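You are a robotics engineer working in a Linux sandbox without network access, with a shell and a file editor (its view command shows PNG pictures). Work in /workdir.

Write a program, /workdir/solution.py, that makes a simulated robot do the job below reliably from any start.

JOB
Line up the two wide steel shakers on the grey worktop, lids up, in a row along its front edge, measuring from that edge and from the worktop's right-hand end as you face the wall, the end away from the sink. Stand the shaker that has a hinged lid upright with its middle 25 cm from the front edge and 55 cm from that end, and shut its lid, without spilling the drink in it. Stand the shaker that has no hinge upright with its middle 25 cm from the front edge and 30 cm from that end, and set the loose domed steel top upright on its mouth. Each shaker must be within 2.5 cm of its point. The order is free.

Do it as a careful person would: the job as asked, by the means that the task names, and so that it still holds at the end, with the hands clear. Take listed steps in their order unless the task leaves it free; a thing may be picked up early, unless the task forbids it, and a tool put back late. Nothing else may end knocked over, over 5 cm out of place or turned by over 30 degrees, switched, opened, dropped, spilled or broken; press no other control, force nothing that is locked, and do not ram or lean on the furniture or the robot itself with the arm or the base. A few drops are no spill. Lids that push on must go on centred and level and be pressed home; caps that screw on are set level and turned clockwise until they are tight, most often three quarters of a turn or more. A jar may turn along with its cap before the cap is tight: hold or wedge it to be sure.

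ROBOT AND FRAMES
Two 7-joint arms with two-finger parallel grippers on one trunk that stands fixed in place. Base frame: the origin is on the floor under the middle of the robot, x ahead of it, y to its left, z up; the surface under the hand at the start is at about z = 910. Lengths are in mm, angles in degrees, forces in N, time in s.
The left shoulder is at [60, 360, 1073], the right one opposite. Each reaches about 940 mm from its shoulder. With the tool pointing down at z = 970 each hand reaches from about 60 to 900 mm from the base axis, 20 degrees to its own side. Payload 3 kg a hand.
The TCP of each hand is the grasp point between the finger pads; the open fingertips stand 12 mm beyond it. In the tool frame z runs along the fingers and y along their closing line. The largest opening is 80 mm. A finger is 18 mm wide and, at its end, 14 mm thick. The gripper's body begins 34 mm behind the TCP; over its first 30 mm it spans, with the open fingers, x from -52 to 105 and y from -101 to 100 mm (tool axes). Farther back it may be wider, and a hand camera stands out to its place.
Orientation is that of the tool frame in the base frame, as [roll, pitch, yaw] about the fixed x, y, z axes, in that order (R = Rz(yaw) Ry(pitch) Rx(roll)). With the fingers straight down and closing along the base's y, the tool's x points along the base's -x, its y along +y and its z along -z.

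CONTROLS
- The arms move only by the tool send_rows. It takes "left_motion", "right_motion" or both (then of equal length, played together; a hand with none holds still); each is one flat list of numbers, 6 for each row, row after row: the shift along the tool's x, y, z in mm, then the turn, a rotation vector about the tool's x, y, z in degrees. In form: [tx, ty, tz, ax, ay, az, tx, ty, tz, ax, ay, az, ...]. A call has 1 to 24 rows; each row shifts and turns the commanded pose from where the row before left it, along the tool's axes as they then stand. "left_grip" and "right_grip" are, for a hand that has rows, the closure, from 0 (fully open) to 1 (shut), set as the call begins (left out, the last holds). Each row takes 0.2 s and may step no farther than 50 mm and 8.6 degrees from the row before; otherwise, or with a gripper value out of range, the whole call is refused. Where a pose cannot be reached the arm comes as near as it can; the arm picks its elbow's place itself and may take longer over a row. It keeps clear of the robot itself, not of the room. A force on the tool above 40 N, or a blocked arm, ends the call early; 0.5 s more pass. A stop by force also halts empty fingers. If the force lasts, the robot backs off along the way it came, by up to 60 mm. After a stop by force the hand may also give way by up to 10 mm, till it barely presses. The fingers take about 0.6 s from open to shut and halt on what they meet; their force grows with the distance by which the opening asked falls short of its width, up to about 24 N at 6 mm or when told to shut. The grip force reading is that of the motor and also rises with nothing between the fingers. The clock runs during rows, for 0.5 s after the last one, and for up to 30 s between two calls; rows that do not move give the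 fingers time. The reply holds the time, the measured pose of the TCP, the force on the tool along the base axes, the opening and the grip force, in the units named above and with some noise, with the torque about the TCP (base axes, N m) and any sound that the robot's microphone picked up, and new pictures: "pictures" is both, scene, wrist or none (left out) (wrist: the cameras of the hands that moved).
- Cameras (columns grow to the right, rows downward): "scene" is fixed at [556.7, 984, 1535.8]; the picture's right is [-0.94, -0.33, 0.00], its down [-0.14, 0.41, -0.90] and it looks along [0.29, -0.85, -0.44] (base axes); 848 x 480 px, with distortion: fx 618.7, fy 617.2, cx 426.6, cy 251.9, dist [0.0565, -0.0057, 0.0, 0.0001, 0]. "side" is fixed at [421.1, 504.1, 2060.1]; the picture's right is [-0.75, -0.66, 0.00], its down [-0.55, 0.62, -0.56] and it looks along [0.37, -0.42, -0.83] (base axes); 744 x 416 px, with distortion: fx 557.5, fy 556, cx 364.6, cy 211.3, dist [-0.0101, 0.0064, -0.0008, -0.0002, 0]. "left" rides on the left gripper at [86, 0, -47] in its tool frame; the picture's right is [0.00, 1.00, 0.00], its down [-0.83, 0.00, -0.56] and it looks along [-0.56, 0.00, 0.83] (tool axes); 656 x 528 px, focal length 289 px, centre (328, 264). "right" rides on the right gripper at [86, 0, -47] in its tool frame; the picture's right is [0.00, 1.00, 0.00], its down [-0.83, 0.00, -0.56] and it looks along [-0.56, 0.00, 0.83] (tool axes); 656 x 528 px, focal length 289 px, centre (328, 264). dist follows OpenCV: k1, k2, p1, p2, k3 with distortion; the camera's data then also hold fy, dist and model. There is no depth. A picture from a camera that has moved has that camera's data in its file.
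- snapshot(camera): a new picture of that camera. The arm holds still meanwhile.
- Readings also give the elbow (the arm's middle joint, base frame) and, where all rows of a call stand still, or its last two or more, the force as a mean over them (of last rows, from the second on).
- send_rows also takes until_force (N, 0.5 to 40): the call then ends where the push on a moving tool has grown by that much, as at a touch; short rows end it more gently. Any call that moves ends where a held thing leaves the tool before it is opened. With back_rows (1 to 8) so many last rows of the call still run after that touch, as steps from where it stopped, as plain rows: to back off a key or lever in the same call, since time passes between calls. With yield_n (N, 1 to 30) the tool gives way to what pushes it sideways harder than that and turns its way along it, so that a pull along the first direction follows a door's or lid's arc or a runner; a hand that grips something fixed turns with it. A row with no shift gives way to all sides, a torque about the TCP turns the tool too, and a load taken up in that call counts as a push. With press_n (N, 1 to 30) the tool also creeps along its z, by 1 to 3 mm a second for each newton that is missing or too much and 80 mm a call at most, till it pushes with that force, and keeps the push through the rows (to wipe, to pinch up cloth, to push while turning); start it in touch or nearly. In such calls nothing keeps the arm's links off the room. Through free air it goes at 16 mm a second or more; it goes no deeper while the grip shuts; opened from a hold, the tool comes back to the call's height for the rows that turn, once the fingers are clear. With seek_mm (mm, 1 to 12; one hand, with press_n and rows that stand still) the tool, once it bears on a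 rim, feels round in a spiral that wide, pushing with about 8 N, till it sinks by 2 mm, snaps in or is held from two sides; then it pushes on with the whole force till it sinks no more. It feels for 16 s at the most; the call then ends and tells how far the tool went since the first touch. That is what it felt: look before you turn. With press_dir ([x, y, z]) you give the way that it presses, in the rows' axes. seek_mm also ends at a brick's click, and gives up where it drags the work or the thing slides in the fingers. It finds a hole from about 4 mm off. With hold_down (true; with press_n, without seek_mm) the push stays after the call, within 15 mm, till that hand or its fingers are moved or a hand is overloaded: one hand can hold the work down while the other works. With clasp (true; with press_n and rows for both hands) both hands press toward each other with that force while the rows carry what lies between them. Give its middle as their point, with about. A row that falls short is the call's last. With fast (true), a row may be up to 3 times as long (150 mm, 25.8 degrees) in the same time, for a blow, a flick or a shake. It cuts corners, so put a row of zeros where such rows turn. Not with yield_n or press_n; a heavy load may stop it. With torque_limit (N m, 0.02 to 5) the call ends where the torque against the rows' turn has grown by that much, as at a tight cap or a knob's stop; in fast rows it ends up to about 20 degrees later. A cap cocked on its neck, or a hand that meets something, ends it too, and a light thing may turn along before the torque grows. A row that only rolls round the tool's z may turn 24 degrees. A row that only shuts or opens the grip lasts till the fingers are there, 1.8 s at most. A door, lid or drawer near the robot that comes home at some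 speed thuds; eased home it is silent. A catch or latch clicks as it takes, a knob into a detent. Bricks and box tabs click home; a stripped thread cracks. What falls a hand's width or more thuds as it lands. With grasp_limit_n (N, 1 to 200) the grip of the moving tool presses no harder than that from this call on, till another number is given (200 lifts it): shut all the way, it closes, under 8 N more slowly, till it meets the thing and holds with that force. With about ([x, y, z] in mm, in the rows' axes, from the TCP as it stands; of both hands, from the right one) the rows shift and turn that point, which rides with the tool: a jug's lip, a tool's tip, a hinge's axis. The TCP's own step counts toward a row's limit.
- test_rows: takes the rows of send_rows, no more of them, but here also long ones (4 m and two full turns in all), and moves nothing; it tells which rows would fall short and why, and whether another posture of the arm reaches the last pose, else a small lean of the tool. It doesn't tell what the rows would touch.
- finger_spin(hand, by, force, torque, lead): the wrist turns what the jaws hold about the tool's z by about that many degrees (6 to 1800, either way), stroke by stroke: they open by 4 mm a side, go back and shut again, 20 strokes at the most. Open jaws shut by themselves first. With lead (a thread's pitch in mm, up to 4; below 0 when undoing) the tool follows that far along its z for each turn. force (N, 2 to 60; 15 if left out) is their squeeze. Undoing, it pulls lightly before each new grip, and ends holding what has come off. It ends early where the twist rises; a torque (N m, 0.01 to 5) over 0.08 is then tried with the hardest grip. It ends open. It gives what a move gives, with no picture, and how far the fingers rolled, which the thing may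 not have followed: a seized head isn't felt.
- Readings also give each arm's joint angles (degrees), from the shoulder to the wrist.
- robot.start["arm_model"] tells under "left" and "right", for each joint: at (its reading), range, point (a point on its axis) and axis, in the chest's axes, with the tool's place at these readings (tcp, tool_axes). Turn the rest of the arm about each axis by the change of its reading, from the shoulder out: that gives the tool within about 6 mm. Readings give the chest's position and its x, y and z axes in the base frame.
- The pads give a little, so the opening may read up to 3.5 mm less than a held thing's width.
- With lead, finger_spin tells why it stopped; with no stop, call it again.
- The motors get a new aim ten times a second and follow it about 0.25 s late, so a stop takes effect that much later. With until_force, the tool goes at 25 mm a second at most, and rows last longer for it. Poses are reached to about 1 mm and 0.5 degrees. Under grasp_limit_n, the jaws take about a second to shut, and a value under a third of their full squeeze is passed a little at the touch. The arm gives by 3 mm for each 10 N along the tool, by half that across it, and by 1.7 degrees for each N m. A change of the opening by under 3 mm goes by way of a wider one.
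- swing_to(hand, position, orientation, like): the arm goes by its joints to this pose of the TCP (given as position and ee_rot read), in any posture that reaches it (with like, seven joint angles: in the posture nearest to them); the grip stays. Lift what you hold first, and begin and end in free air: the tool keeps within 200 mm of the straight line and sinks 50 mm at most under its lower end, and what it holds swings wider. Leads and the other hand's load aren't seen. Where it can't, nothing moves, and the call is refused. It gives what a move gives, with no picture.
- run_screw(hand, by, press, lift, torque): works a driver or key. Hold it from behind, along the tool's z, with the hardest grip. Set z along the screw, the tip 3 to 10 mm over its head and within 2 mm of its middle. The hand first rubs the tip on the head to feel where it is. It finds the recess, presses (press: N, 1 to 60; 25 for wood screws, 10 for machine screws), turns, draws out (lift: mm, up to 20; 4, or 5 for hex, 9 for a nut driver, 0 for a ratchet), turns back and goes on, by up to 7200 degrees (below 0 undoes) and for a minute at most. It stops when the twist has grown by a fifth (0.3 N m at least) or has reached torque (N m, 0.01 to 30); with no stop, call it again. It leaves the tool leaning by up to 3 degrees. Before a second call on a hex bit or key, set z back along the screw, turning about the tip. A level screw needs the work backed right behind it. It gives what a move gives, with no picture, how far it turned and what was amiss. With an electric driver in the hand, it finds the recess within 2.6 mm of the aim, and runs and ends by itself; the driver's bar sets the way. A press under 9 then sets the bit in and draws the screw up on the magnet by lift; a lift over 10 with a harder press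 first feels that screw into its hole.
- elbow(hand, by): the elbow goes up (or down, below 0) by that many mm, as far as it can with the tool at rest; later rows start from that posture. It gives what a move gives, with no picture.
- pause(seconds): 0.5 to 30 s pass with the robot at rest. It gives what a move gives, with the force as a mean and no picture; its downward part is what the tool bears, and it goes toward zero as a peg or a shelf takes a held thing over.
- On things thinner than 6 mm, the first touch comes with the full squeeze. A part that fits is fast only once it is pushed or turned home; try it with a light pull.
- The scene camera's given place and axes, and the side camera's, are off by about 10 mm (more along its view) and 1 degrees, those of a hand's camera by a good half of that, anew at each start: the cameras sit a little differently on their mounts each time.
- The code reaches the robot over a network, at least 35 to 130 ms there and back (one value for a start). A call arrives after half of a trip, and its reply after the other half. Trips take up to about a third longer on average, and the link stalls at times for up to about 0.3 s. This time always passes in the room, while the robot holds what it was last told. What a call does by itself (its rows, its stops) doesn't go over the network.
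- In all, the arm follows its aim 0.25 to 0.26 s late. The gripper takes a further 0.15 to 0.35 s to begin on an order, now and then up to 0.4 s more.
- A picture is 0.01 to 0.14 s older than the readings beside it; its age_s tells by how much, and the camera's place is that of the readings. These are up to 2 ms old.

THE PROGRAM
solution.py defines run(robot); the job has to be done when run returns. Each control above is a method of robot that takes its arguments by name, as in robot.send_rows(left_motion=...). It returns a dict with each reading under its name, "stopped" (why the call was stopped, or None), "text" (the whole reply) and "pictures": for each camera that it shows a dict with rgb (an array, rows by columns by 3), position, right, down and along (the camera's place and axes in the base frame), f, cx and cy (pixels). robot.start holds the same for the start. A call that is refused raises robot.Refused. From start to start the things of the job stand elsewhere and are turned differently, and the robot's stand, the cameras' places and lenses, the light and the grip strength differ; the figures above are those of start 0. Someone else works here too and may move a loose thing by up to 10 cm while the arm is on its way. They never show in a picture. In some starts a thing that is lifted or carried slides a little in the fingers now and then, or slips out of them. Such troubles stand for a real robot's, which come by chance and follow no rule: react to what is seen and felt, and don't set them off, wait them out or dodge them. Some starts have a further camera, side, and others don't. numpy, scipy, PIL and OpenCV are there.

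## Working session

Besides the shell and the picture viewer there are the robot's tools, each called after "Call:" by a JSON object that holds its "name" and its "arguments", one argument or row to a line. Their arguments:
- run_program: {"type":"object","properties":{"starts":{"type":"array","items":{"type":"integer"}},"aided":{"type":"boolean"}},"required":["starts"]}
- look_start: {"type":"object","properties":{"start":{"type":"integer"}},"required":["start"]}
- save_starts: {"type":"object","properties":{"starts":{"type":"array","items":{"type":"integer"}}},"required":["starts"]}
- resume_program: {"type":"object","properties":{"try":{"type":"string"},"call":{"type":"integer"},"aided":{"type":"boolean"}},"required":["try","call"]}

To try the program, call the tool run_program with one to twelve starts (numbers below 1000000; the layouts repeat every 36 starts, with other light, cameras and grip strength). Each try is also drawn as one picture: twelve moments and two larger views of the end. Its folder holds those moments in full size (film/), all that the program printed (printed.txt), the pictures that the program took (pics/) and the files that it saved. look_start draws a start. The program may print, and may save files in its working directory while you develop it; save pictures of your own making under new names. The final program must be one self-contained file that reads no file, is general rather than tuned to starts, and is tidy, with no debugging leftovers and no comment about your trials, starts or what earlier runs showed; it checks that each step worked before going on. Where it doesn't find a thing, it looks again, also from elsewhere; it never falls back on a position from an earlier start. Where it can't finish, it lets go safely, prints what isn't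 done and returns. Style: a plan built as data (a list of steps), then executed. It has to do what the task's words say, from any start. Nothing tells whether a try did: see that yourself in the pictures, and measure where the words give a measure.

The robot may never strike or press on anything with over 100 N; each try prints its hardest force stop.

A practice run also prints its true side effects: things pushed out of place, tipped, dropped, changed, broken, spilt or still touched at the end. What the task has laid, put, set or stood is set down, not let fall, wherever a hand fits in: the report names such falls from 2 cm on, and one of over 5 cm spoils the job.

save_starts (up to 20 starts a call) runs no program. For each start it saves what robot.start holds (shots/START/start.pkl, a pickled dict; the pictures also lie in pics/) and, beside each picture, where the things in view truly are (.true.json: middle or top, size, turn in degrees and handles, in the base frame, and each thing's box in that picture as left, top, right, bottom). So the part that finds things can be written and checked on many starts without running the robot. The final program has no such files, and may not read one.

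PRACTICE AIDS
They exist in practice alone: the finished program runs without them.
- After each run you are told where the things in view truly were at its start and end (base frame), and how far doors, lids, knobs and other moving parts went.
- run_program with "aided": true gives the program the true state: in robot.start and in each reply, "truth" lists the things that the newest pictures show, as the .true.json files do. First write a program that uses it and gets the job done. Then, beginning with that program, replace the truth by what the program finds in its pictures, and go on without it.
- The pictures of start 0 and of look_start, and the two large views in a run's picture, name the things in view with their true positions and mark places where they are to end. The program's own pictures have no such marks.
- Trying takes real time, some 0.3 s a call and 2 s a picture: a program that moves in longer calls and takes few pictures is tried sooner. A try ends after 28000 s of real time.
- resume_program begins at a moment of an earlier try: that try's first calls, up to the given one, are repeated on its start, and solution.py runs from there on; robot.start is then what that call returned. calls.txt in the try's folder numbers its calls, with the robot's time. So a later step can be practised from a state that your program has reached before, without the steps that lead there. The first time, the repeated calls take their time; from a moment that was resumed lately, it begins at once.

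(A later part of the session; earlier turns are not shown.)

View /workdir/pics/z.png

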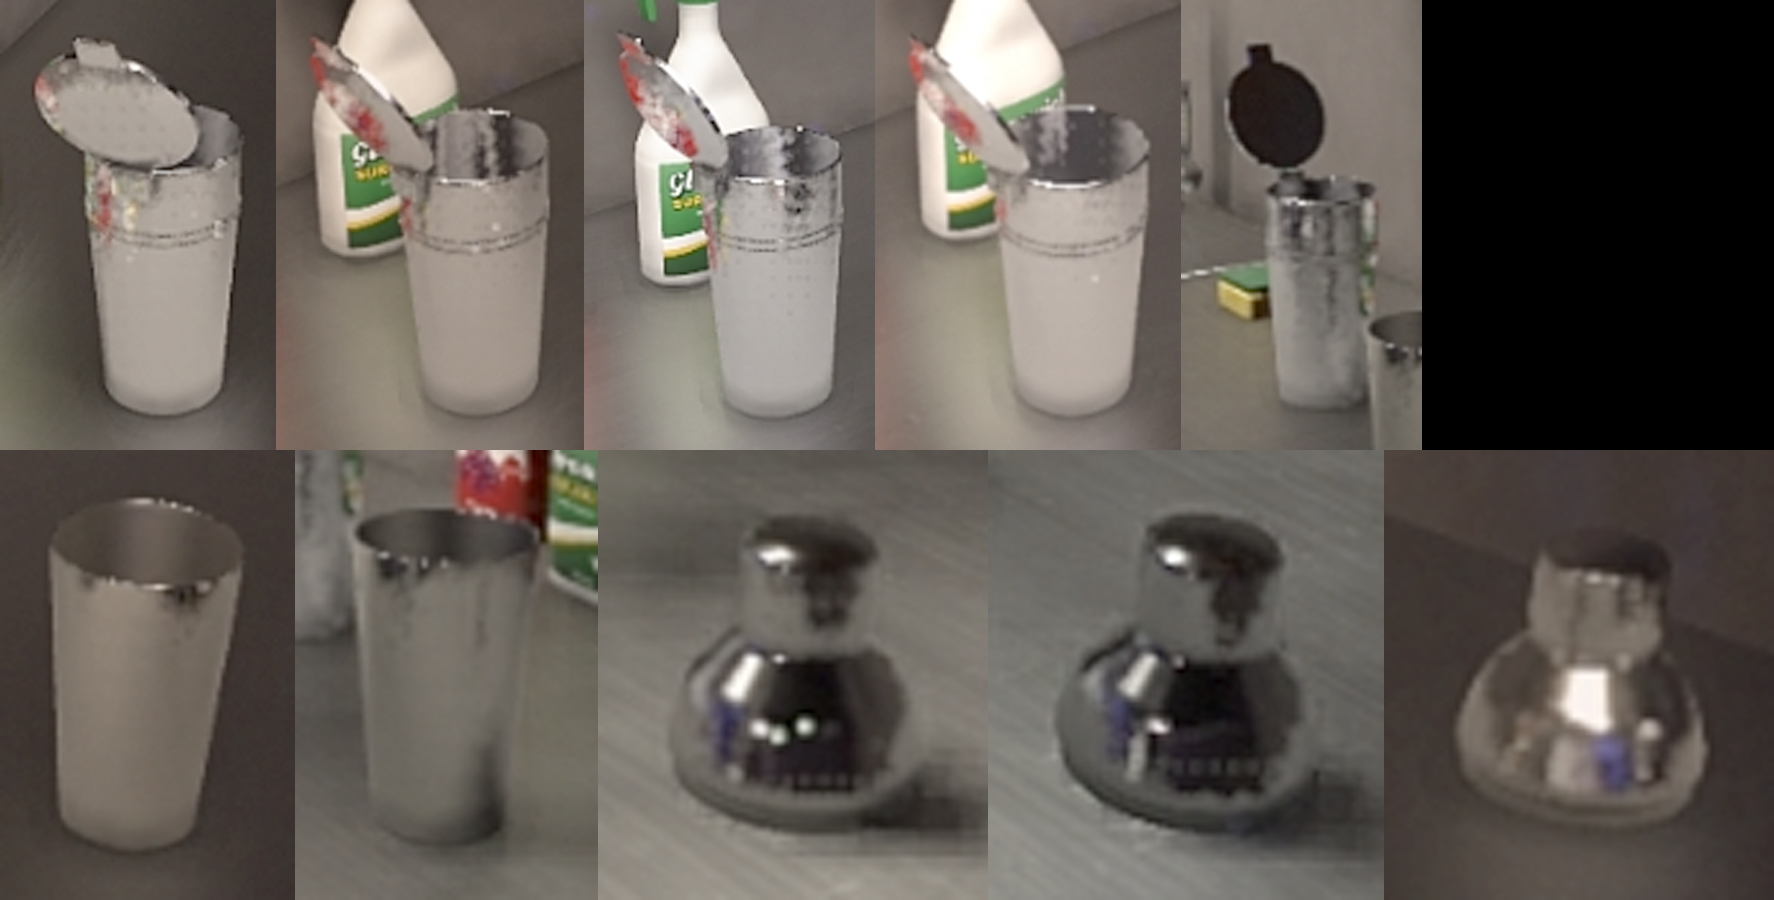

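```bash
cd /workdir; cat > kin.py <<'E'
import numpy as np,pickle
from scipy.spatial.transform import Rotation as Rot
from scipy.optimize import least_squares
st=pickle.load(open('/workdir/shots/0/start.pkl','rb'))
def fk(h,q,pts=False):
    m=st['arm_model'][h]; R=np.eye(3); t=np.zeros(3); P=[]
    for i in range(7):
        a=np.array(m['axis'][i]);p=np.array(m['point'][i]); P.append(R@p+t+[0,0,1073])
        Ri=Rot.from_rotvec(a/np.linalg.norm(a)*np.radians(q[i]-m['at'][i])).as_matrix()
        t=R@(p-Ri@p)+t; R=R@Ri
    p=R@np.array(m['tcp'])+t+[0,0,1073]; Rt=R@np.array(m['tool_axes']).T
    return (p,Rt,P) if pts else (p,Rt)
def ik(h,p,R,q0):
    lo,hi=np.array(st['arm_model'][h]['range']).T
    def f(q):
        a,b=fk(h,q); return np.r_[a-p,Rot.from_matrix(b@R.T).as_rotvec()*300,0.01*(q-q0)]
    r=least_squares(f,np.clip(q0,lo+1,hi-1),bounds=(lo,hi))
    return r.x,np.linalg.norm(r.fun[:6])
def ori(head,tilt,flip):
    R=Rot.from_euler('z',head,degrees=True).as_matrix()@Rot.from_euler('y',-tilt,degrees=True).as_matrix()@np.diag([-1,1,-1.])
    return R@np.diag([-1,-1,1.]) if flip else R
if __name__=='__main__':
  np.set_printoptions(precision=0,suppress=True,linewidth=200)
  for h,c,z in (('left',(943,250),1063),('left',(938,150),1063),('left',(780,0),1063),('left',(830,0),1063),('right',(844,-39),1040),('right',(837,-25),1040),('right',(780,-250),1040)):
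    for head in (0,-20,-40):
      for tilt in (15,25,35,45):
        n=np.array([np.sin(np.radians(head)),-np.cos(np.radians(head))])
        p=np.r_[np.array(c)+42*n,z]
        q0=np.array([0,50,0,40,0,60,-170.])
        q,e=ik(h,p,ori(head,tilt,1),q0)
        if e<1: print(h,c,head,tilt,q); break
      else: print(h,c,head,'none')
E
python3 kin.py
```

```text
left (943, 250) 0 35 [  12.   60.   -2.   39.   -6.   47. -166.]
left (943, 250) -20 35 [   4.   52.   10.   53.   -1.   41. -192.]
left (943, 250) -40 35 [ -14.   58.   42.   53.  -19.   48. -209.]
left (938, 150) 0 45 [  21.   61.   -8.   42.  -11.   35. -154.]
left (938, 150) -20 35 [  14.   61.    6.   36.   -3.   47. -184.]
left (938, 150) -40 35 [   6.   58.   19.   43.    0.   49. -209.]
left (780, 0) 0 15 [  31.   53.    0.   42.   -8.   72. -148.]
left (780, 0) -20 15 [  26.   45.    7.   58.   -9.   63. -167.]
left (780, 0) -40 15 [  20.   41.   14.   65.   -7.   60. -188.]
left (830, 0) 0 35 [  33.   51.   -7.   54.  -17.   46. -141.]
left (830, 0) -20 25 [  26.   50.    5.   52.   -9.   54. -168.]
left (830, 0) -40 25 [  18.   46.   14.   60.   -6.   50. -191.]
right (844, -39) 0 15 [  21.   54.    0.   44.   -6.   68. -158.]
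right (844, -39) -20 15 [  24.   53.   -4.   46.   -7.   70. -136.]
right (844, -39) -40 15 [  27.   56.   -8.   39.   -7.   79. -116.]
right (837, -25) 0 15 [  22.   54.    0.   45.   -6.   68. -156.]
right (837, -25) -20 15 [  25.   52.   -4.   47.   -7.   70. -135.]
right (837, -25) -40 15 [  28.   56.   -8.   39.   -7.   79. -115.]
right (780, -250) 0 15 [   3.   25.    3.   93.   -4.   47. -172.]
right (780, -250) -20 15 [   9.   23.   -2.   96.   -8.   48. -149.]
right (780, -250) -40 15 [  14.   23.   -6.   95.  -11.   53. -125.]
```

```bash
cd /workdir; mkdir -p dev; cat > dev/base.py <<'E'
import numpy as np, cv2, pickle
from scipy.spatial.transform import Rotation as Rot
np.set_printoptions(precision=1,suppress=True,linewidth=200)
def ori(head,tilt,flip=True):
    R=Rot.from_euler('z',head,degrees=True).as_matrix()@Rot.from_euler('y',-tilt,degrees=True).as_matrix()@np.diag([-1,1,-1.])
    return R@np.diag([-1,-1,1.]) if flip else R
class Bot:
    def __init__(s,robot): s.r=robot; s.last=robot.start; s.n=0
    def pose(s,h):
        return np.array(s.last[h+'_position'],float),Rot.from_euler('xyz',s.last[h+'_ee_rot'],degrees=True).as_matrix()
    def rows(s,h,p,R,step=40,turn=8):
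        p0,R0=s.pose(h); rv=Rot.from_matrix(R0.T@R).as_rotvec()
        n=int(max(1,np.ceil(np.linalg.norm(p-p0)/step),np.ceil(np.degrees(np.linalg.norm(rv))/turn)))
        out=[];Rc=R0
        for i in range(n):
            out.append(np.r_[Rc.T@(p-p0)/n,np.degrees(rv)/n]); Rc=Rc@Rot.from_rotvec(rv/n).as_matrix()
        return out
    def send(s,h,rows,grip=None,**k):
        if grip is not None: k[h+'_grip']=grip
        for i in range(0,len(rows),24):
            s.last=s.r.send_rows(**{h+'_motion':[float(x) for x in np.ravel(rows[i:i+24])]},**k)
            if s.last['stopped']: break
        s.show(h); return s.last
    def show(s,h):
        l=s.last
        print(f"t{l['t']:.1f}",h,l[h+'_position'],l[h+'_ee_rot'],'F',l[h+'_wrist_force'],'T',l[h+'_ft_torque'],'w',l[h+'_gripper_width'],l[h+'_gripper_force'],'q',np.round(l[h+'_joint angles']).astype(int),l['stopped'] or '',[ (k,l[k]) for k in l if 'sound' in k or 'heard' in k])
    def move(s,h,p,R=None,step=40,turn=8,**k):
        if R is None: R=s.pose(h)[1]
        return s.send(h,s.rows(h,np.array(p,float),R,step,turn),**k)
    def grip(s,h,g,**k): return s.send(h,[np.zeros(6)]*3,grip=g,**k)
    def flip(s,h):
        return s.send(h,[np.array([0,0,0,0,0,22.5])]*8)
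    def snap(s,c,tag=''):
        r=s.r.snapshot(camera=c); s.n+=1
        pickle.dump(r,open(f'snap_{s.n:02d}_{c}{tag}.pkl','wb')); return r
    def truth(s,r=None):
        return {t['name']:t for t in (r or s.r.start)['truth']}
E
cat > dev/e1.py <<'E'
def run(robot):
    b=Bot(robot); T=b.truth(); print(T)
    H=np.array(T['steel shaker']['centre']);C=np.array(T['cocktail shaker']['centre']);D=np.array(T['shaker top']['centre'])
    print(robot.test_rows(right_motion=[0,0,0,0,0,180])['text'])
    print(robot.test_rows(left_motion=[0,0,0,0,0,180])['text'])
    b.flip('right');b.flip('left')
    b.move('right',[620,-300,1270],ori(0,34)); r=b.snap('right'); print(r['text']); print(r.keys())
    b.move('right',[D[0]-43,D[1],1090],ori(0,34)); b.snap('right')
    b.move('right',[C[0]-43,C[1]-42,1130],ori(0,34)); b.snap('right'); b.snap('scene')
    b.move('right',[620,-300,1270],ori(0,34))
    b.move('left',[620,150,1270],ori(0,34)); b.snap('left')
    b.move('left',[H[0]-60,H[1]-45,1190],ori(0,34)); b.snap('left'); b.snap('scene')
E
cat dev/base.py dev/e1.py > solution.py
```

```text
(no output)
```

Call:
{"name": "run_program", "arguments": {
  "starts": [4],
  "aided": true
}}

```text
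start 4: the program ran to its end; ended at 15 s after 17 calls; force stops 0; side effects: none; picture: runs/003_start4/film.png
truly, at the start (base frame, mm): steel shaker middle [862.0, 200.0, 993.0], turned 0.0 degrees; right back bar worktop top [838.0, 17.0, 910.0], turned -90.0 degrees; shaker lid middle [862.0, 271.0, 1122.0], turned to 115.2 degrees (shut 0.0, open 120.0); cocktail shaker middle [747.0, -74.0, 981.0], turned -88.0 degrees; shaker top middle [746.0, -361.0, 956.0], turned -89.0 degrees
truly, at the end (base frame, mm): steel shaker middle [862.0, 200.0, 993.0], turned 0.0 degrees; right back bar worktop top [838.0, 17.0, 910.0], turned -90.0 degrees; shaker lid middle [862.0, 271.0, 1122.0], turned to 115.2 degrees (shut 0.0, open 120.0); cocktail shaker middle [747.0, -74.0, 981.0], turned -88.0 degrees; shaker top middle [746.0, -361.0, 956.0], turned -89.0 degrees; spray bottle trigger middle [1042.0, 167.0, 1135.0], turned to -0.0 degrees (shut 0.0, open 20.0); spray bottle middle [1042.0, 130.0, 1045.0], turned -90.0 degrees; washing-up liquid middle [1062.0, 270.0, 1022.0], turned -90.0 degrees; brandy bottle middle [975.0, 204.0, 1551.0], turned -87.0 degrees; brandy bottle middle [975.0, 96.0, 1551.0], turned -92.0 degrees; liqueur bottle middle [967.0, -42.0, 1556.0], turned -104.0 degrees; dry gin bottle middle [971.0, 334.0, 1564.0], turned -102.0 degrees; sponge middle [1000.0, 430.0, 926.0]
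truly, parts that move: shaker lid turns from 0 (shut) to 120 (open) degrees: 115.2 at the start, 115.2 to 115.2 on the way, 115.2 at the end; spray bottle trigger turns from 0 (shut) to 20 (open) degrees: -0 at the start, -0 to -0 on the way, -0 at the end
{'steel shaker': {'name': 'steel shaker', 'centre': [862.0, 200.0, 993.0], 'size': [86.0, 84.0, 165.0], 'yaw': 0.0, 'tilt': 0, 'foot_top_z': [910.0, 1075.0]}, 'right back bar worktop': {'name': 'right back bar worktop', 'top': [838.0, 17.0, 910.0], 'size': [1027.0, 596.0], 'yaw': -90.0}, 'shaker lid': {'name': 'shaker lid', 'centre': [862.0, 271.0, 1122.0], 'handles': [[862.0, 292.0, 1168.0]], 'moves': 'turns', 'axis': [-1.0, 0.0, 0.0], 'pivot': [862.0, 248.0, 1078.0], 'now': 115.2, 'shut_open': [0.0, 120.0]}, 'cocktail shaker': {'name': 'cocktail shaker', 'centre': [747.0, -74.0, 981.0], 'size': [84.0, 82.0, 142.0], 'yaw': -88.0, 'tilt': 0, 'foot_top_z': [910.0, 1052.0]}, 'shaker top': {'name': 'shaker top', 'centre': [746.0, -361.0, 956.0], 'size': [86.0, 84.0, 93.0], 'yaw': -89.0, 'tilt': 0, 'foot_top_z': [910.0, 1003.0], 'handles': [[746.0, -361.0, 987.0]]}}
right hand would fall short: row 1 (row 1: the arm would meet the robot's body; short by 0.0 mm and 6.0 degrees; another posture of the arm reaches the last pose)
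every row is in reach
t4.6 right [431.0, -220.1, 1364.7] [180.0, -0.2, 6.1] F [1.2, -0.2, -0.1] T [0.02, 0.02, -0.01] w 79.9 0.1 q [-137  -84    8   85   81  172  119]  []
t6.8 left [507.3, 193.8, 1348.3] [179.9, 0.0, -0.3] F [0.4, 0.3, 0.0] T [-0.01, 0.01, 0.03] w 80.0 0.1 q [  24  -10   -4   88    0  101 -160]  []
t8.4 right [434.8, -220.6, 1363.2] [180.0, -0.2, 6.1] F [-0.8, -0.3, 0.0] T [0.02, -0.02, -0.01] w 79.9 0.1 q [-139  -84    7   85   83  173  119]  []
taken
dict_keys(['stopped', 'text', 'taken', 'truth', 'pictures'])
t9.4 right [434.4, -220.5, 1363.3] [180.0, -0.2, 6.1] F [-0.1, 0.2, -0.3] T [0.01, -0.02, -0.02] w 79.9 0.1 q [-139  -84    7   85   83  173  119]  []
t10.4 right [434.4, -220.5, 1363.3] [180.0, -0.2, 6.2] F [-0.4, -0.3, -0.1] T [0.0, 0.0, 0.01] w 79.9 0.1 q [-139  -84    7   85   83  173  119]  []
t11.5 right [434.4, -220.5, 1363.3] [180.0, -0.2, 6.2] F [-0.4, 0.0, 0.2] T [0.02, -0.03, -0.02] w 79.9 0.0 q [-139  -84    7   85   83  173  119]  []
t13.1 left [619.5, 149.9, 1270.7] [-179.8, -34.0, 0.1] F [-1.2, -0.5, -0.2] T [-0.01, -0.03, 0.02] w 80.0 0.0 q [  23  -10    0  112  -18   48 -148]  []
t14.9 left [802.5, 153.4, 1190.3] [179.8, -33.9, -0.2] F [-1.1, -0.4, 0.7] T [0.01, 0.01, 0.02] w 80.0 0.0 q [  18   22   -2   83  -12   43 -157]  []
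```

```bash
cd /workdir; sed -i 's/\[np.array(\[0,0,0,0,0,22.5\])\]\*8/[np.array([0,0,0,0,0,22.5 if h=="left" else -22.5])]*8/' dev/base.py; sed -i '/test_rows/d; s/; print(T)//; s/; print(r\[.text.\]); print(r.keys())//' dev/e1.py; cat dev/base.py dev/e1.py > solution.py; ls -R runs | head -50; cat runs/003_start4/calls.txt | head -5 | cut -c1-200
```

```text
runs:
003_start4

runs/003_start4:
calls.txt
film
film.png
pics
printed.txt
snap_01_right.pkl
snap_02_right.pkl
snap_03_right.pkl
snap_04_scene.pkl
snap_05_left.pkl
snap_06_left.pkl
snap_07_scene.pkl
solution.py

runs/003_start4/film:
00_0s.png
01_0s.png
02_7s.png
03_7s.png
04_7s.png
05_11s.png
06_11s.png
07_15s.png
08_15s.png
09_15s.png
10_15s.png
11_15s.png

runs/003_start4/pics:
000_left.json
000_left.png
000_right.json
000_right.png
000_scene.json
000_scene.png
000_side.json
000_side.png
007_right.json
007_right.png
009_right.json
009_right.png
011_right.json
011_right.png
012_scene.json
012_scene.png
015_left.json
1 0.2 s test_rows
2 0.3 s test_rows
3 4.6 s send_rows
4 6.8 s send_rows
5 8.4 s send_rows
```

Call:
{"name": "run_program", "arguments": {
  "starts": [4],
  "aided": true
}}

```text
start 4: the program ran to its end; ended at 17 s after 15 calls; force stops 0; side effects: none; picture: runs/004_start4/film.png
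truly, at the start (base frame, mm): steel shaker middle [862.0, 200.0, 993.0], turned 0.0 degrees; right back bar worktop top [838.0, 17.0, 910.0], turned -90.0 degrees; shaker lid middle [862.0, 271.0, 1122.0], turned to 115.2 degrees (shut 0.0, open 120.0); cocktail shaker middle [747.0, -74.0, 981.0], turned -88.0 degrees; shaker top middle [746.0, -361.0, 956.0], turned -89.0 degrees
truly, at the end (base frame, mm): steel shaker middle [862.0, 200.0, 993.0], turned 0.0 degrees; right back bar worktop top [838.0, 17.0, 910.0], turned -90.0 degrees; shaker lid middle [862.0, 271.0, 1122.0], turned to 115.2 degrees (shut 0.0, open 120.0); cocktail shaker middle [747.0, -74.0, 981.0], turned -88.0 degrees; shaker top middle [746.0, -361.0, 956.0], turned -89.0 degrees; spray bottle trigger middle [1042.0, 167.0, 1135.0], turned to -0.0 degrees (shut 0.0, open 20.0); spray bottle middle [1042.0, 130.0, 1045.0], turned -90.0 degrees; washing-up liquid middle [1062.0, 270.0, 1022.0], turned -90.0 degrees; brandy bottle middle [975.0, 204.0, 1551.0], turned -87.0 degrees; brandy bottle middle [975.0, 96.0, 1551.0], turned -92.0 degrees; liqueur bottle middle [967.0, -42.0, 1556.0], turned -104.0 degrees; dry gin bottle middle [971.0, 334.0, 1564.0], turned -102.0 degrees; sponge middle [1000.0, 430.0, 926.0]; liqueur bottle middle [964.0, -226.0, 1556.0], turned -101.0 degrees
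truly, parts that move: shaker lid turns from 0 (shut) to 120 (open) degrees: 115.2 at the start, 115.2 to 115.2 on the way, 115.2 at the end; spray bottle trigger turns from 0 (shut) to 20 (open) degrees: -0 at the start, -0 to -0 on the way, -0 at the end
t2.2 right [432.2, -219.7, 1363.7] [-179.9, 0.1, 0.1] F [0.0, 0.3, -1.1] T [0.02, -0.02, -0.02] w 79.9 0.1 q [  39  -23  -13   98   -5  104 -154]  []
t4.5 left [507.1, 194.2, 1348.1] [-179.9, 0.1, -0.3] F [-0.4, 0.6, -0.2] T [0.0, 0.01, 0.02] w 80.0 0.1 q [  24  -10   -4   88   -1  102 -160]  []
t6.4 right [620.6, -301.5, 1269.5] [179.8, -33.8, 0.4] F [0.2, 0.2, -0.2] T [-0.03, -0.04, -0.02] w 79.9 0.0 q [  34  -19  -24  120  -18   45 -162]  []
t8.4 right [703.5, -359.9, 1091.4] [179.9, -34.4, -0.1] F [-1.0, -1.1, 0.0] T [-0.02, 0.0, -0.01] w 79.9 0.0 q [  33    4  -33  125    5   18 -184]  []
t10.6 right [703.0, -115.4, 1129.6] [179.9, -34.0, -0.1] F [-1.0, -0.4, -0.9] T [0.0, -0.04, 0.02] w 79.9 0.0 q [  50   10  -30  110  -15   30 -147]  []
t12.9 right [621.6, -300.7, 1269.4] [-179.7, -33.9, 0.1] F [0.3, 1.5, 0.0] T [-0.06, 0.0, -0.04] w 79.9 0.1 q [  46  -21  -34  120  -24   46 -158]  []
t14.7 left [619.0, 149.1, 1270.8] [179.8, -34.1, -0.1] F [0.1, -0.9, 0.8] T [0.0, 0.0, -0.03] w 80.0 0.0 q [  23  -11    0  113  -17   48 -149]  []
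t16.6 left [802.3, 154.8, 1189.9] [179.8, -34.0, -0.1] F [-0.4, 0.1, 0.9] T [0.01, -0.03, 0.01] w 80.0 0.1 q [  18   22   -2   84  -12   43 -157]  []
```

```bash
cd /workdir; cat > mont.py <<'E'
import sys,cv2,numpy as np,glob
def mont(files,out,cols=3,W=656,H=528,g=0.75):
    ims=[]
    for f in files:
        im=cv2.imread(f) if isinstance(f,str) else f
        k=min(W/im.shape[1],H/im.shape[0]); im=cv2.resize(im,None,fx=k,fy=k,interpolation=cv2.INTER_AREA if k<1 else cv2.INTER_CUBIC)
        im=(255*(im/255.)**g).astype(np.uint8)
        c=np.zeros((H,W,3),np.uint8); c[:im.shape[0],:im.shape[1]]=im[:H,:W]
        if isinstance(f,str): cv2.putText(c,f.split('/')[-1],(3,14),0,0.45,(0,255,255),1)
        ims.append(c)
    while len(ims)%cols: ims.append(np.zeros((H,W,3),np.uint8))
    cv2.imwrite(out,np.vstack([np.hstack(ims[i:i+cols]) for i in range(0,len(ims),cols)]))
if __name__=='__main__':
    fs=[f for f in sorted(glob.glob(sys.argv[1])) if '/000_' not in f]
    mont(fs,'/workdir/pics/z.png',*[int(a) for a in sys.argv[2:]])
E
python3 mont.py 'runs/004_start4/pics/*[te].png' 4 500 400
```

```text
(no output)
```

View /workdir/pics/z.png

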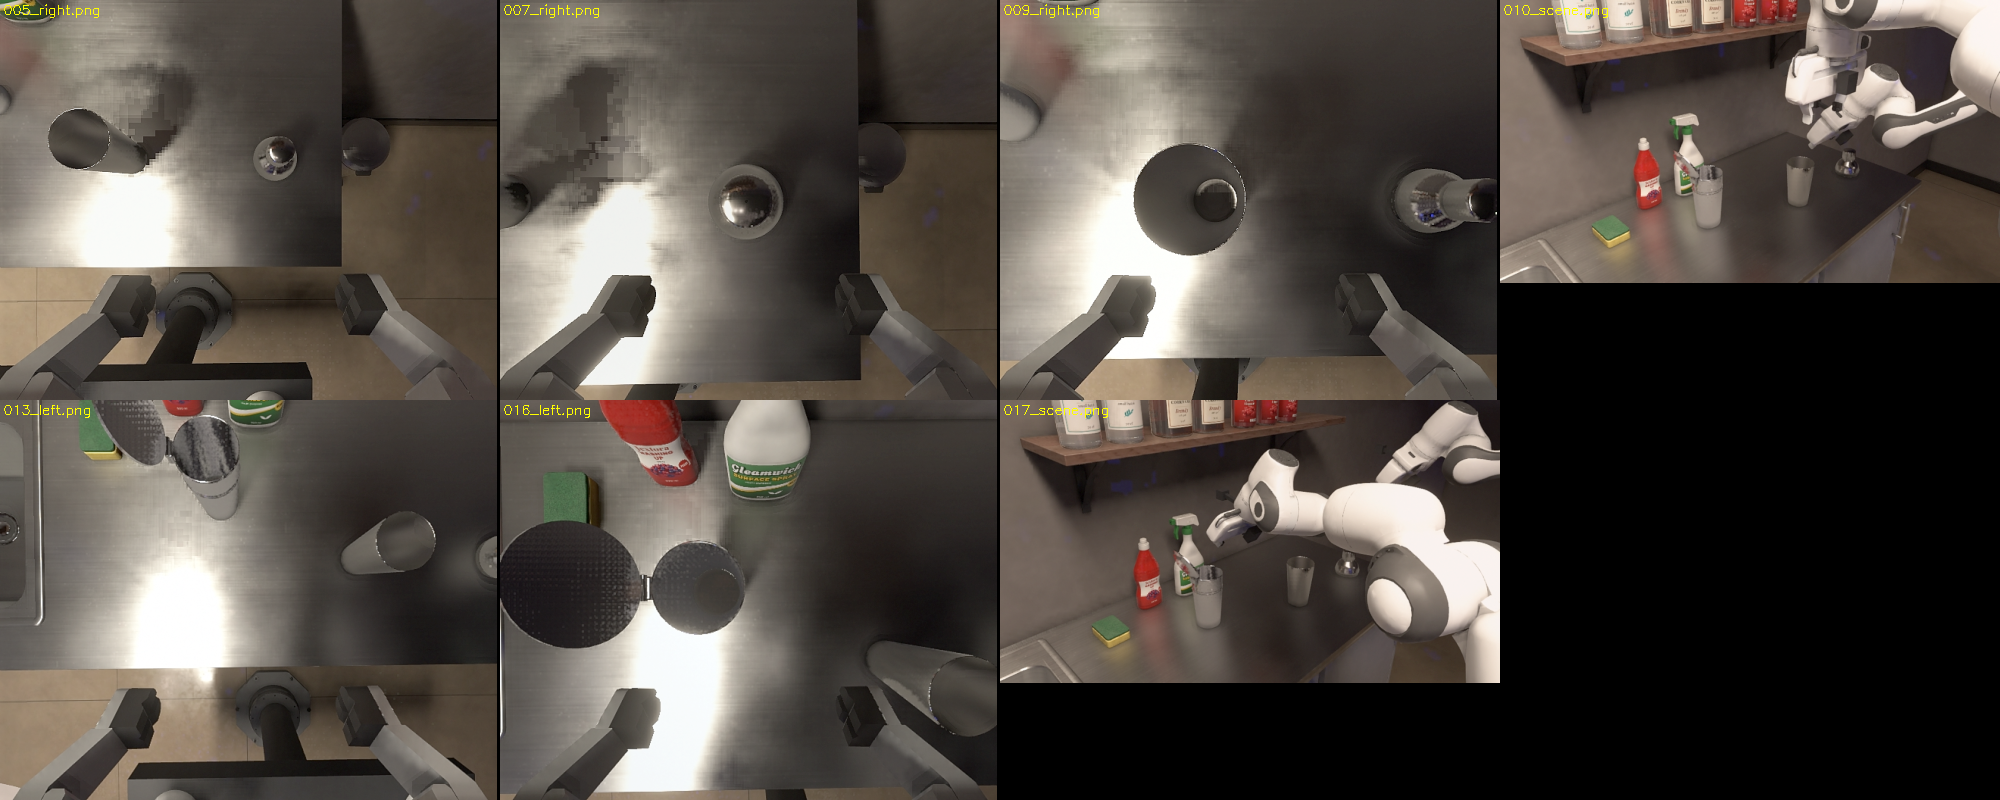

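```bash
cd /workdir; python3 - <<'E'
from mont import *
d='runs/004_start4/pics/'
r=lambda n:cv2.imread(d+n+'.png')
mont([r('007_right')[200:330,260:390],r('009_right')[170:350,160:340],r('016_left')[160:330,170:340],r('013_left')[0:170,180:350],r('009_right')[190:330,500:656],r('017_scene')[170:400,280:480]],'pics/z.png',3,520,520)
E
```

```text
(no output)
```

View /workdir/pics/z.png

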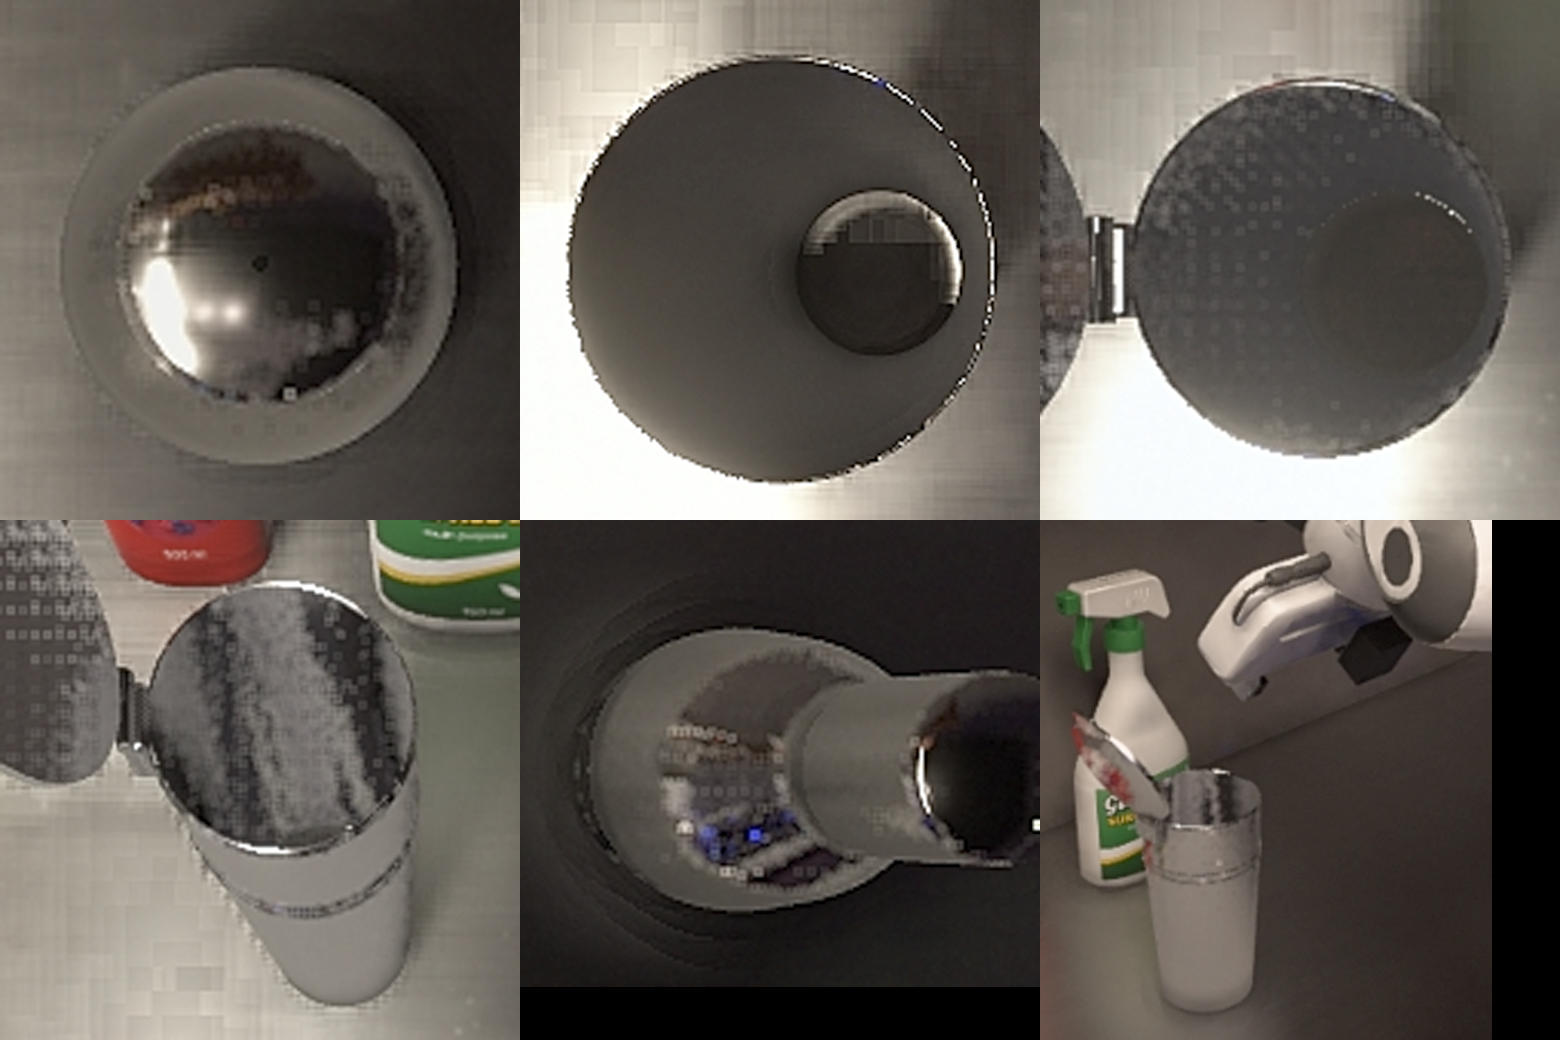

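```bash
cd /workdir; cat > dev/e2.py <<'E'
def tr(b,cam,names):
    T=b.truth(b.snap(cam))
    for n in names:
        if n in T: print('   TRUTH',n,{k:T[n][k] for k in T[n] if k in('centre','yaw','tilt','foot_top_z','now')})
    return T
def run(robot):
    b=Bot(robot); T=b.truth()
    H=np.array(T['steel shaker']['centre']);C=np.array(T['cocktail shaker']['centre']);D=np.array(T['shaker top']['centre'])
    w=np.array(T['right back bar worktop']['top'][:2])+[-308,-517]
    b.flip('right');b.flip('left')
    R=ori(0,34)
    for h,c,top,r,goal,name in (('right',C,1052,41,w+[250,300],'cocktail shaker'),('left',H,1075,42,w+[250,550],'steel shaker')):
        b.move(h,[c[0]-43,c[1]-r-10,1190],R,grip=0.6)
        b.move(h,[c[0],c[1]-r,top+30],R)
        b.move(h,[c[0],c[1]-r,top-10],R,until_force=4)
        tr(b,h,[name])
        b.grip(h,1); b.grip(h,1)
        tr(b,h,[name])
        b.move(h,b.pose(h)[0]+[0,0,12],R,step=3); b.grip(h,1)
        tr(b,'scene',[name]); b.snap(h)
        b.move(h,[goal[0],goal[1]-r,top+2],R,step=15); b.grip(h,1)
        tr(b,'scene',[name])
        b.move(h,[goal[0],goal[1]-r,top-10],R,step=3); b.grip(h,1)
        b.grip(h,0.6)
        b.move(h,[goal[0],goal[1]-r,top+60],R)
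        tr(b,h,[name])
        if h=='right': b.move(h,[600,-350,1200],R)
E
cat dev/base.py dev/e2.py > solution.py
```

```text
(no output)
```

Call:
{"name": "run_program", "arguments": {
  "starts": [4],
  "aided": true
}}

```text
start 4: the program ran to its end; ended at 54 s after 41 calls; force stops 0; side effects: none; picture: runs/005_start4/film.png
truly, at the start (base frame, mm): steel shaker middle [862.0, 200.0, 993.0], turned 0.0 degrees; right back bar worktop top [838.0, 17.0, 910.0], turned -90.0 degrees; shaker lid middle [862.0, 271.0, 1122.0], turned to 115.2 degrees (shut 0.0, open 120.0); cocktail shaker middle [747.0, -74.0, 981.0], turned -88.0 degrees; shaker top middle [746.0, -361.0, 956.0], turned -89.0 degrees
truly, at the end (base frame, mm): steel shaker middle [796.0, 50.0, 993.0], turned -3.0 degrees; right back bar worktop top [838.0, 17.0, 910.0], turned -90.0 degrees; shaker lid middle [800.0, 124.0, 1120.0], turned to 120.0 degrees (shut 0.0, open 120.0); cocktail shaker middle [781.0, -212.0, 981.0], turned -91.0 degrees; shaker top middle [746.0, -361.0, 956.0], turned -89.0 degrees; spray bottle trigger middle [1042.0, 167.0, 1135.0], turned to -0.0 degrees (shut 0.0, open 20.0); spray bottle middle [1042.0, 130.0, 1045.0], turned -90.0 degrees; washing-up liquid middle [1062.0, 270.0, 1022.0], turned -90.0 degrees; liqueur bottle middle [967.0, -42.0, 1556.0], turned -104.0 degrees
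truly, parts that move: shaker lid turns from 0 (shut) to 120 (open) degrees: 115.2 at the start, 115.2 to 120 on the way, 120 at the end; spray bottle trigger turns from 0 (shut) to 20 (open) degrees: -0 at the start, -0 to -0 on the way, -0 at the end
]
t32.8 left [819.7, 146.8, 1191.3] [179.6, -34.1, -0.1] F [1.2, -0.3, -0.3] T [0.02, -0.03, -0.01] w 31.9 0.1 q [  21   26   -5   78  -10   44 -158]  []
t34.8 left [861.3, 159.2, 1104.6] [-180.0, -33.8, 0.2] F [-0.3, -0.2, 0.4] T [-0.02, -0.02, -0.02] w 31.9 0.0 q [  18   36   -4   74  -10   38 -158]  []
t37.0 left [862.8, 157.7, 1065.0] [-179.5, -34.2, -0.1] F [-0.2, -1.1, -0.1] T [0.04, 0.01, 0.02] w 31.9 0.0 q [  20   38   -7   77   -9   33 -158]  []
   TRUTH steel shaker {'centre': [862.0, 201.0, 993.0], 'yaw': -1.0, 'tilt': 1, 'foot_top_z': [910.0, 1076.0]}
t38.8 left [862.6, 157.4, 1066.4] [-179.1, -34.3, -0.4] F [-0.6, -0.5, 2.7] T [0.2, -0.07, -0.02] w 5.1 26.9 q [  20   38   -7   77  -10   33 -158]  []
t40.0 left [862.6, 157.4, 1066.4] [-179.2, -34.3, -0.4] F [-0.8, -0.2, 2.6] T [0.18, -0.03, 0.01] w 5.1 27.1 q [  20   38   -7   77  -10   33 -158]  []
   TRUTH steel shaker {'centre': [866.0, 195.0, 993.0], 'yaw': -6.0, 'tilt': 1, 'foot_top_z': [910.0, 1077.0]}
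t41.8 left [862.1, 157.5, 1076.7] [179.4, -33.8, 0.5] F [0.6, 0.1, -3.1] T [-0.14, 0.03, 0.0] w 5.0 26.8 q [  19   37   -6   76   -8   35 -158]  []
t43.0 left [862.2, 157.5, 1076.5] [179.4, -33.8, 0.5] F [0.3, 0.0, -3.3] T [-0.16, 0.02, 0.0] w 5.0 27.1 q [  19   37   -6   76   -8   35 -158]  []
   TRUTH steel shaker {'centre': [865.0, 192.0, 1001.0], 'yaw': -6.0, 'tilt': 4, 'foot_top_z': [916.0, 1087.0]}
t46.3 left [779.8, 8.4, 1078.6] [-179.7, -34.2, -0.5] F [0.4, 0.4, 3.9] T [0.19, 0.11, 0.0] w 4.2 26.8 q [  34   33   -8   82  -19   36 -140]  []
t47.5 left [779.8, 8.4, 1078.6] [-179.7, -34.2, -0.5] F [0.5, 1.5, 3.8] T [0.21, 0.04, -0.04] w 4.2 27.0 q [  34   33   -8   82  -19   36 -140]  []
   TRUTH steel shaker {'centre': [790.0, 50.0, 995.0], 'yaw': 2.0, 'tilt': 5, 'foot_top_z': [908.0, 1082.0]}
t49.3 left [778.0, 6.5, 1077.9] [-179.1, -34.3, -0.5] F [0.2, 0.1, 21.8] T [0.67, 0.27, 0.01] w 4.2 26.9 q [  35   33   -9   82  -19   37 -139]  []
t50.5 left [778.0, 6.5, 1077.9] [-179.1, -34.3, -0.5] F [0.1, 0.6, 20.5] T [0.69, 0.29, 0.01] w 4.2 27.2 q [  35   33   -9   82  -19   37 -139]  []
t53.0 left [777.0, 5.5, 1078.3] [-179.0, -34.4, -0.7] F [0.3, 0.2, 0.5] T [0.0, -0.01, -0.01] w 32.2 0.1 q [  35   32   -9   82  -20   37 -139]  []
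t54.0 left [783.6, 11.5, 1120.5] [178.8, -33.5, 1.0] F [0.8, -0.1, -0.9] T [0.01, -0.04, -0.01] w 32.2 0.2 q [  33   31   -6   78  -17   42 -142]  []
   TRUTH steel shaker {'centre': [796.0, 50.0, 993.0], 'yaw': -3.0, 'tilt': 0, 'foot_top_z': [910.0, 1075.0]}
```

```bash
cd /workdir; head -22 runs/005_start4/printed.txt | cut -c1-190; ls runs/005_start4/pics | grep png | tr '\n' ' '; python3 mont.py 'runs/005_start4/pics/*[te].png' 4 480 380
```

```text
t2.3 right [432.1, -220.1, 1364.3] [-179.7, 0.0, 0.5] F [0.0, 0.1, -0.6] T [0.04, -0.02, -0.01] w 79.9 0.1 q [  39  -23  -13   98   -5  104 -155]  []
t4.5 left [507.2, 194.4, 1348.1] [-179.9, 0.1, -0.4] F [-0.4, 0.6, -0.2] T [0.0, 0.01, 0.02] w 80.0 0.1 q [  24  -10   -4   88   -1  102 -160]  []
t7.1 right [703.9, -125.5, 1189.0] [179.9, -34.0, 0.1] F [0.9, 0.1, -1.2] T [0.0, 0.0, -0.01] w 31.6 0.2 q [  36    6  -14  105  -17   38 -148]  []
t8.5 right [747.8, -115.3, 1083.2] [179.9, -34.1, 0.1] F [0.1, 1.0, 0.6] T [0.01, 0.02, -0.04] w 31.6 0.2 q [  36   19  -17  104  -14   27 -148]  []
t10.8 right [747.4, -115.4, 1042.0] [179.9, -34.2, 0.1] F [-0.5, 0.1, 0.1] T [0.04, -0.05, 0.0] w 31.6 0.1 q [  35   22  -17  106  -16   22 -146]  []
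   TRUTH cocktail shaker {'centre': [747.0, -74.0, 981.0], 'yaw': -88.0, 'tilt': 0, 'foot_top_z': [910.0, 1052.0]}
t12.8 right [747.3, -115.1, 1042.6] [-179.5, -34.3, -0.3] F [0.5, 0.2, 2.6] T [0.29, -0.05, -0.05] w 5.7 26.9 q [  35   22  -16  106  -16   21 -146]  []
t14.0 right [747.3, -115.2, 1042.6] [-179.5, -34.3, -0.3] F [0.7, 0.7, 1.5] T [0.25, -0.1, -0.03] w 5.7 27.0 q [  35   22  -16  106  -16   21 -146]  []
   TRUTH cocktail shaker {'centre': [749.0, -77.0, 981.0], 'yaw': -92.0, 'tilt': 1, 'foot_top_z': [910.0, 1052.0]}
t15.6 right [747.1, -115.6, 1054.3] [179.5, -33.6, 0.3] F [-0.6, 0.0, -1.4] T [-0.06, 0.02, 0.01] w 5.4 26.8 q [  35   21  -16  105  -16   24 -146]  []
t16.8 right [746.9, -115.5, 1053.5] [179.5, -33.6, 0.3] F [0.5, 0.3, -1.9] T [-0.08, -0.04, 0.03] w 5.4 26.7 q [  35   21  -16  105  -16   24 -146]  []
   TRUTH cocktail shaker {'centre': [748.0, -82.0, 989.0], 'yaw': -91.0, 'tilt': 5, 'foot_top_z': [915.0, 1064.0]}
t19.5 right [779.8, -241.0, 1054.6] [179.8, -34.0, 0.2] F [-0.9, -0.7, -0.8] T [-0.09, 0.0, -0.06] w 5.4 26.7 q [  19   20  -11  107   -7   20 -164]  []
t20.8 right [779.8, -241.2, 1054.3] [179.8, -34.0, 0.2] F [0.2, 1.1, -1.8] T [-0.06, 0.02, 0.0] w 5.4 27.4 q [  19   20  -11  107   -7   20 -164]  []
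   TRUTH cocktail shaker {'centre': [781.0, -208.0, 990.0], 'yaw': -91.0, 'tilt': 5, 'foot_top_z': [916.0, 1064.0]}
t22.5 right [780.1, -241.3, 1046.2] [-179.6, -34.2, -0.2] F [-0.8, -2.0, 5.2] T [0.15, 0.09, 0.07] w 5.4 27.1 q [  19   21  -10  107   -6   19 -164]  []
t23.8 right [780.2, -241.3, 1046.0] [-179.6, -34.2, -0.2] F [-0.3, -1.5, 5.0] T [0.17, 0.08, 0.03] w 5.4 26.6 q [  19   21  -10  107   -6   18 -164]  []
t26.2 right [780.1, -241.2, 1046.0] [-179.5, -34.2, -0.2] F [-0.3, 0.4, -0.2] T [0.0, -0.01, 0.02] w 32.5 0.1 q [  19   21  -10  107   -6   18 -164]  []
t27.3 right [780.4, -239.9, 1107.6] [179.8, -33.6, -0.3] F [-0.3, -0.1, -0.9] T [0.01, -0.05, 0.0] w 32.5 0.0 q [  19   17  -10  103   -7   27 -164]  []
   TRUTH cocktail shaker {'centre': [781.0, -212.0, 981.0], 'yaw': -91.0, 'tilt': 0, 'foot_top_z': [910.0, 1052.0]}
t29.6 right [600.2, -350.0, 1199.3] [180.0, -34.3, 0.1] F [0.5, -0.3, 0.1] T [-0.03, 0.03, 0.01] w 32.5 0.0 q [  14  -21  -12  134  -10   33 -172]  []
t32.8 left [819.7, 146.8, 1191.3] [179.6, -34.1, -0.1] F [1.2, -0.3, -0.3] T [0.02, -0.03, -0.01] w 31.9 0.1 q [  21   26   -5   78  -10   44 -158]  []
000_left.png 000_right.png 000_scene.png 000_side.png 007_right.png 011_right.png 014_scene.png 015_right.png 018_scene.png 024_right.png 030_left.png 034_left.png 037_scene.png 038_left.png 041_scene.png 047_left.png 
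```

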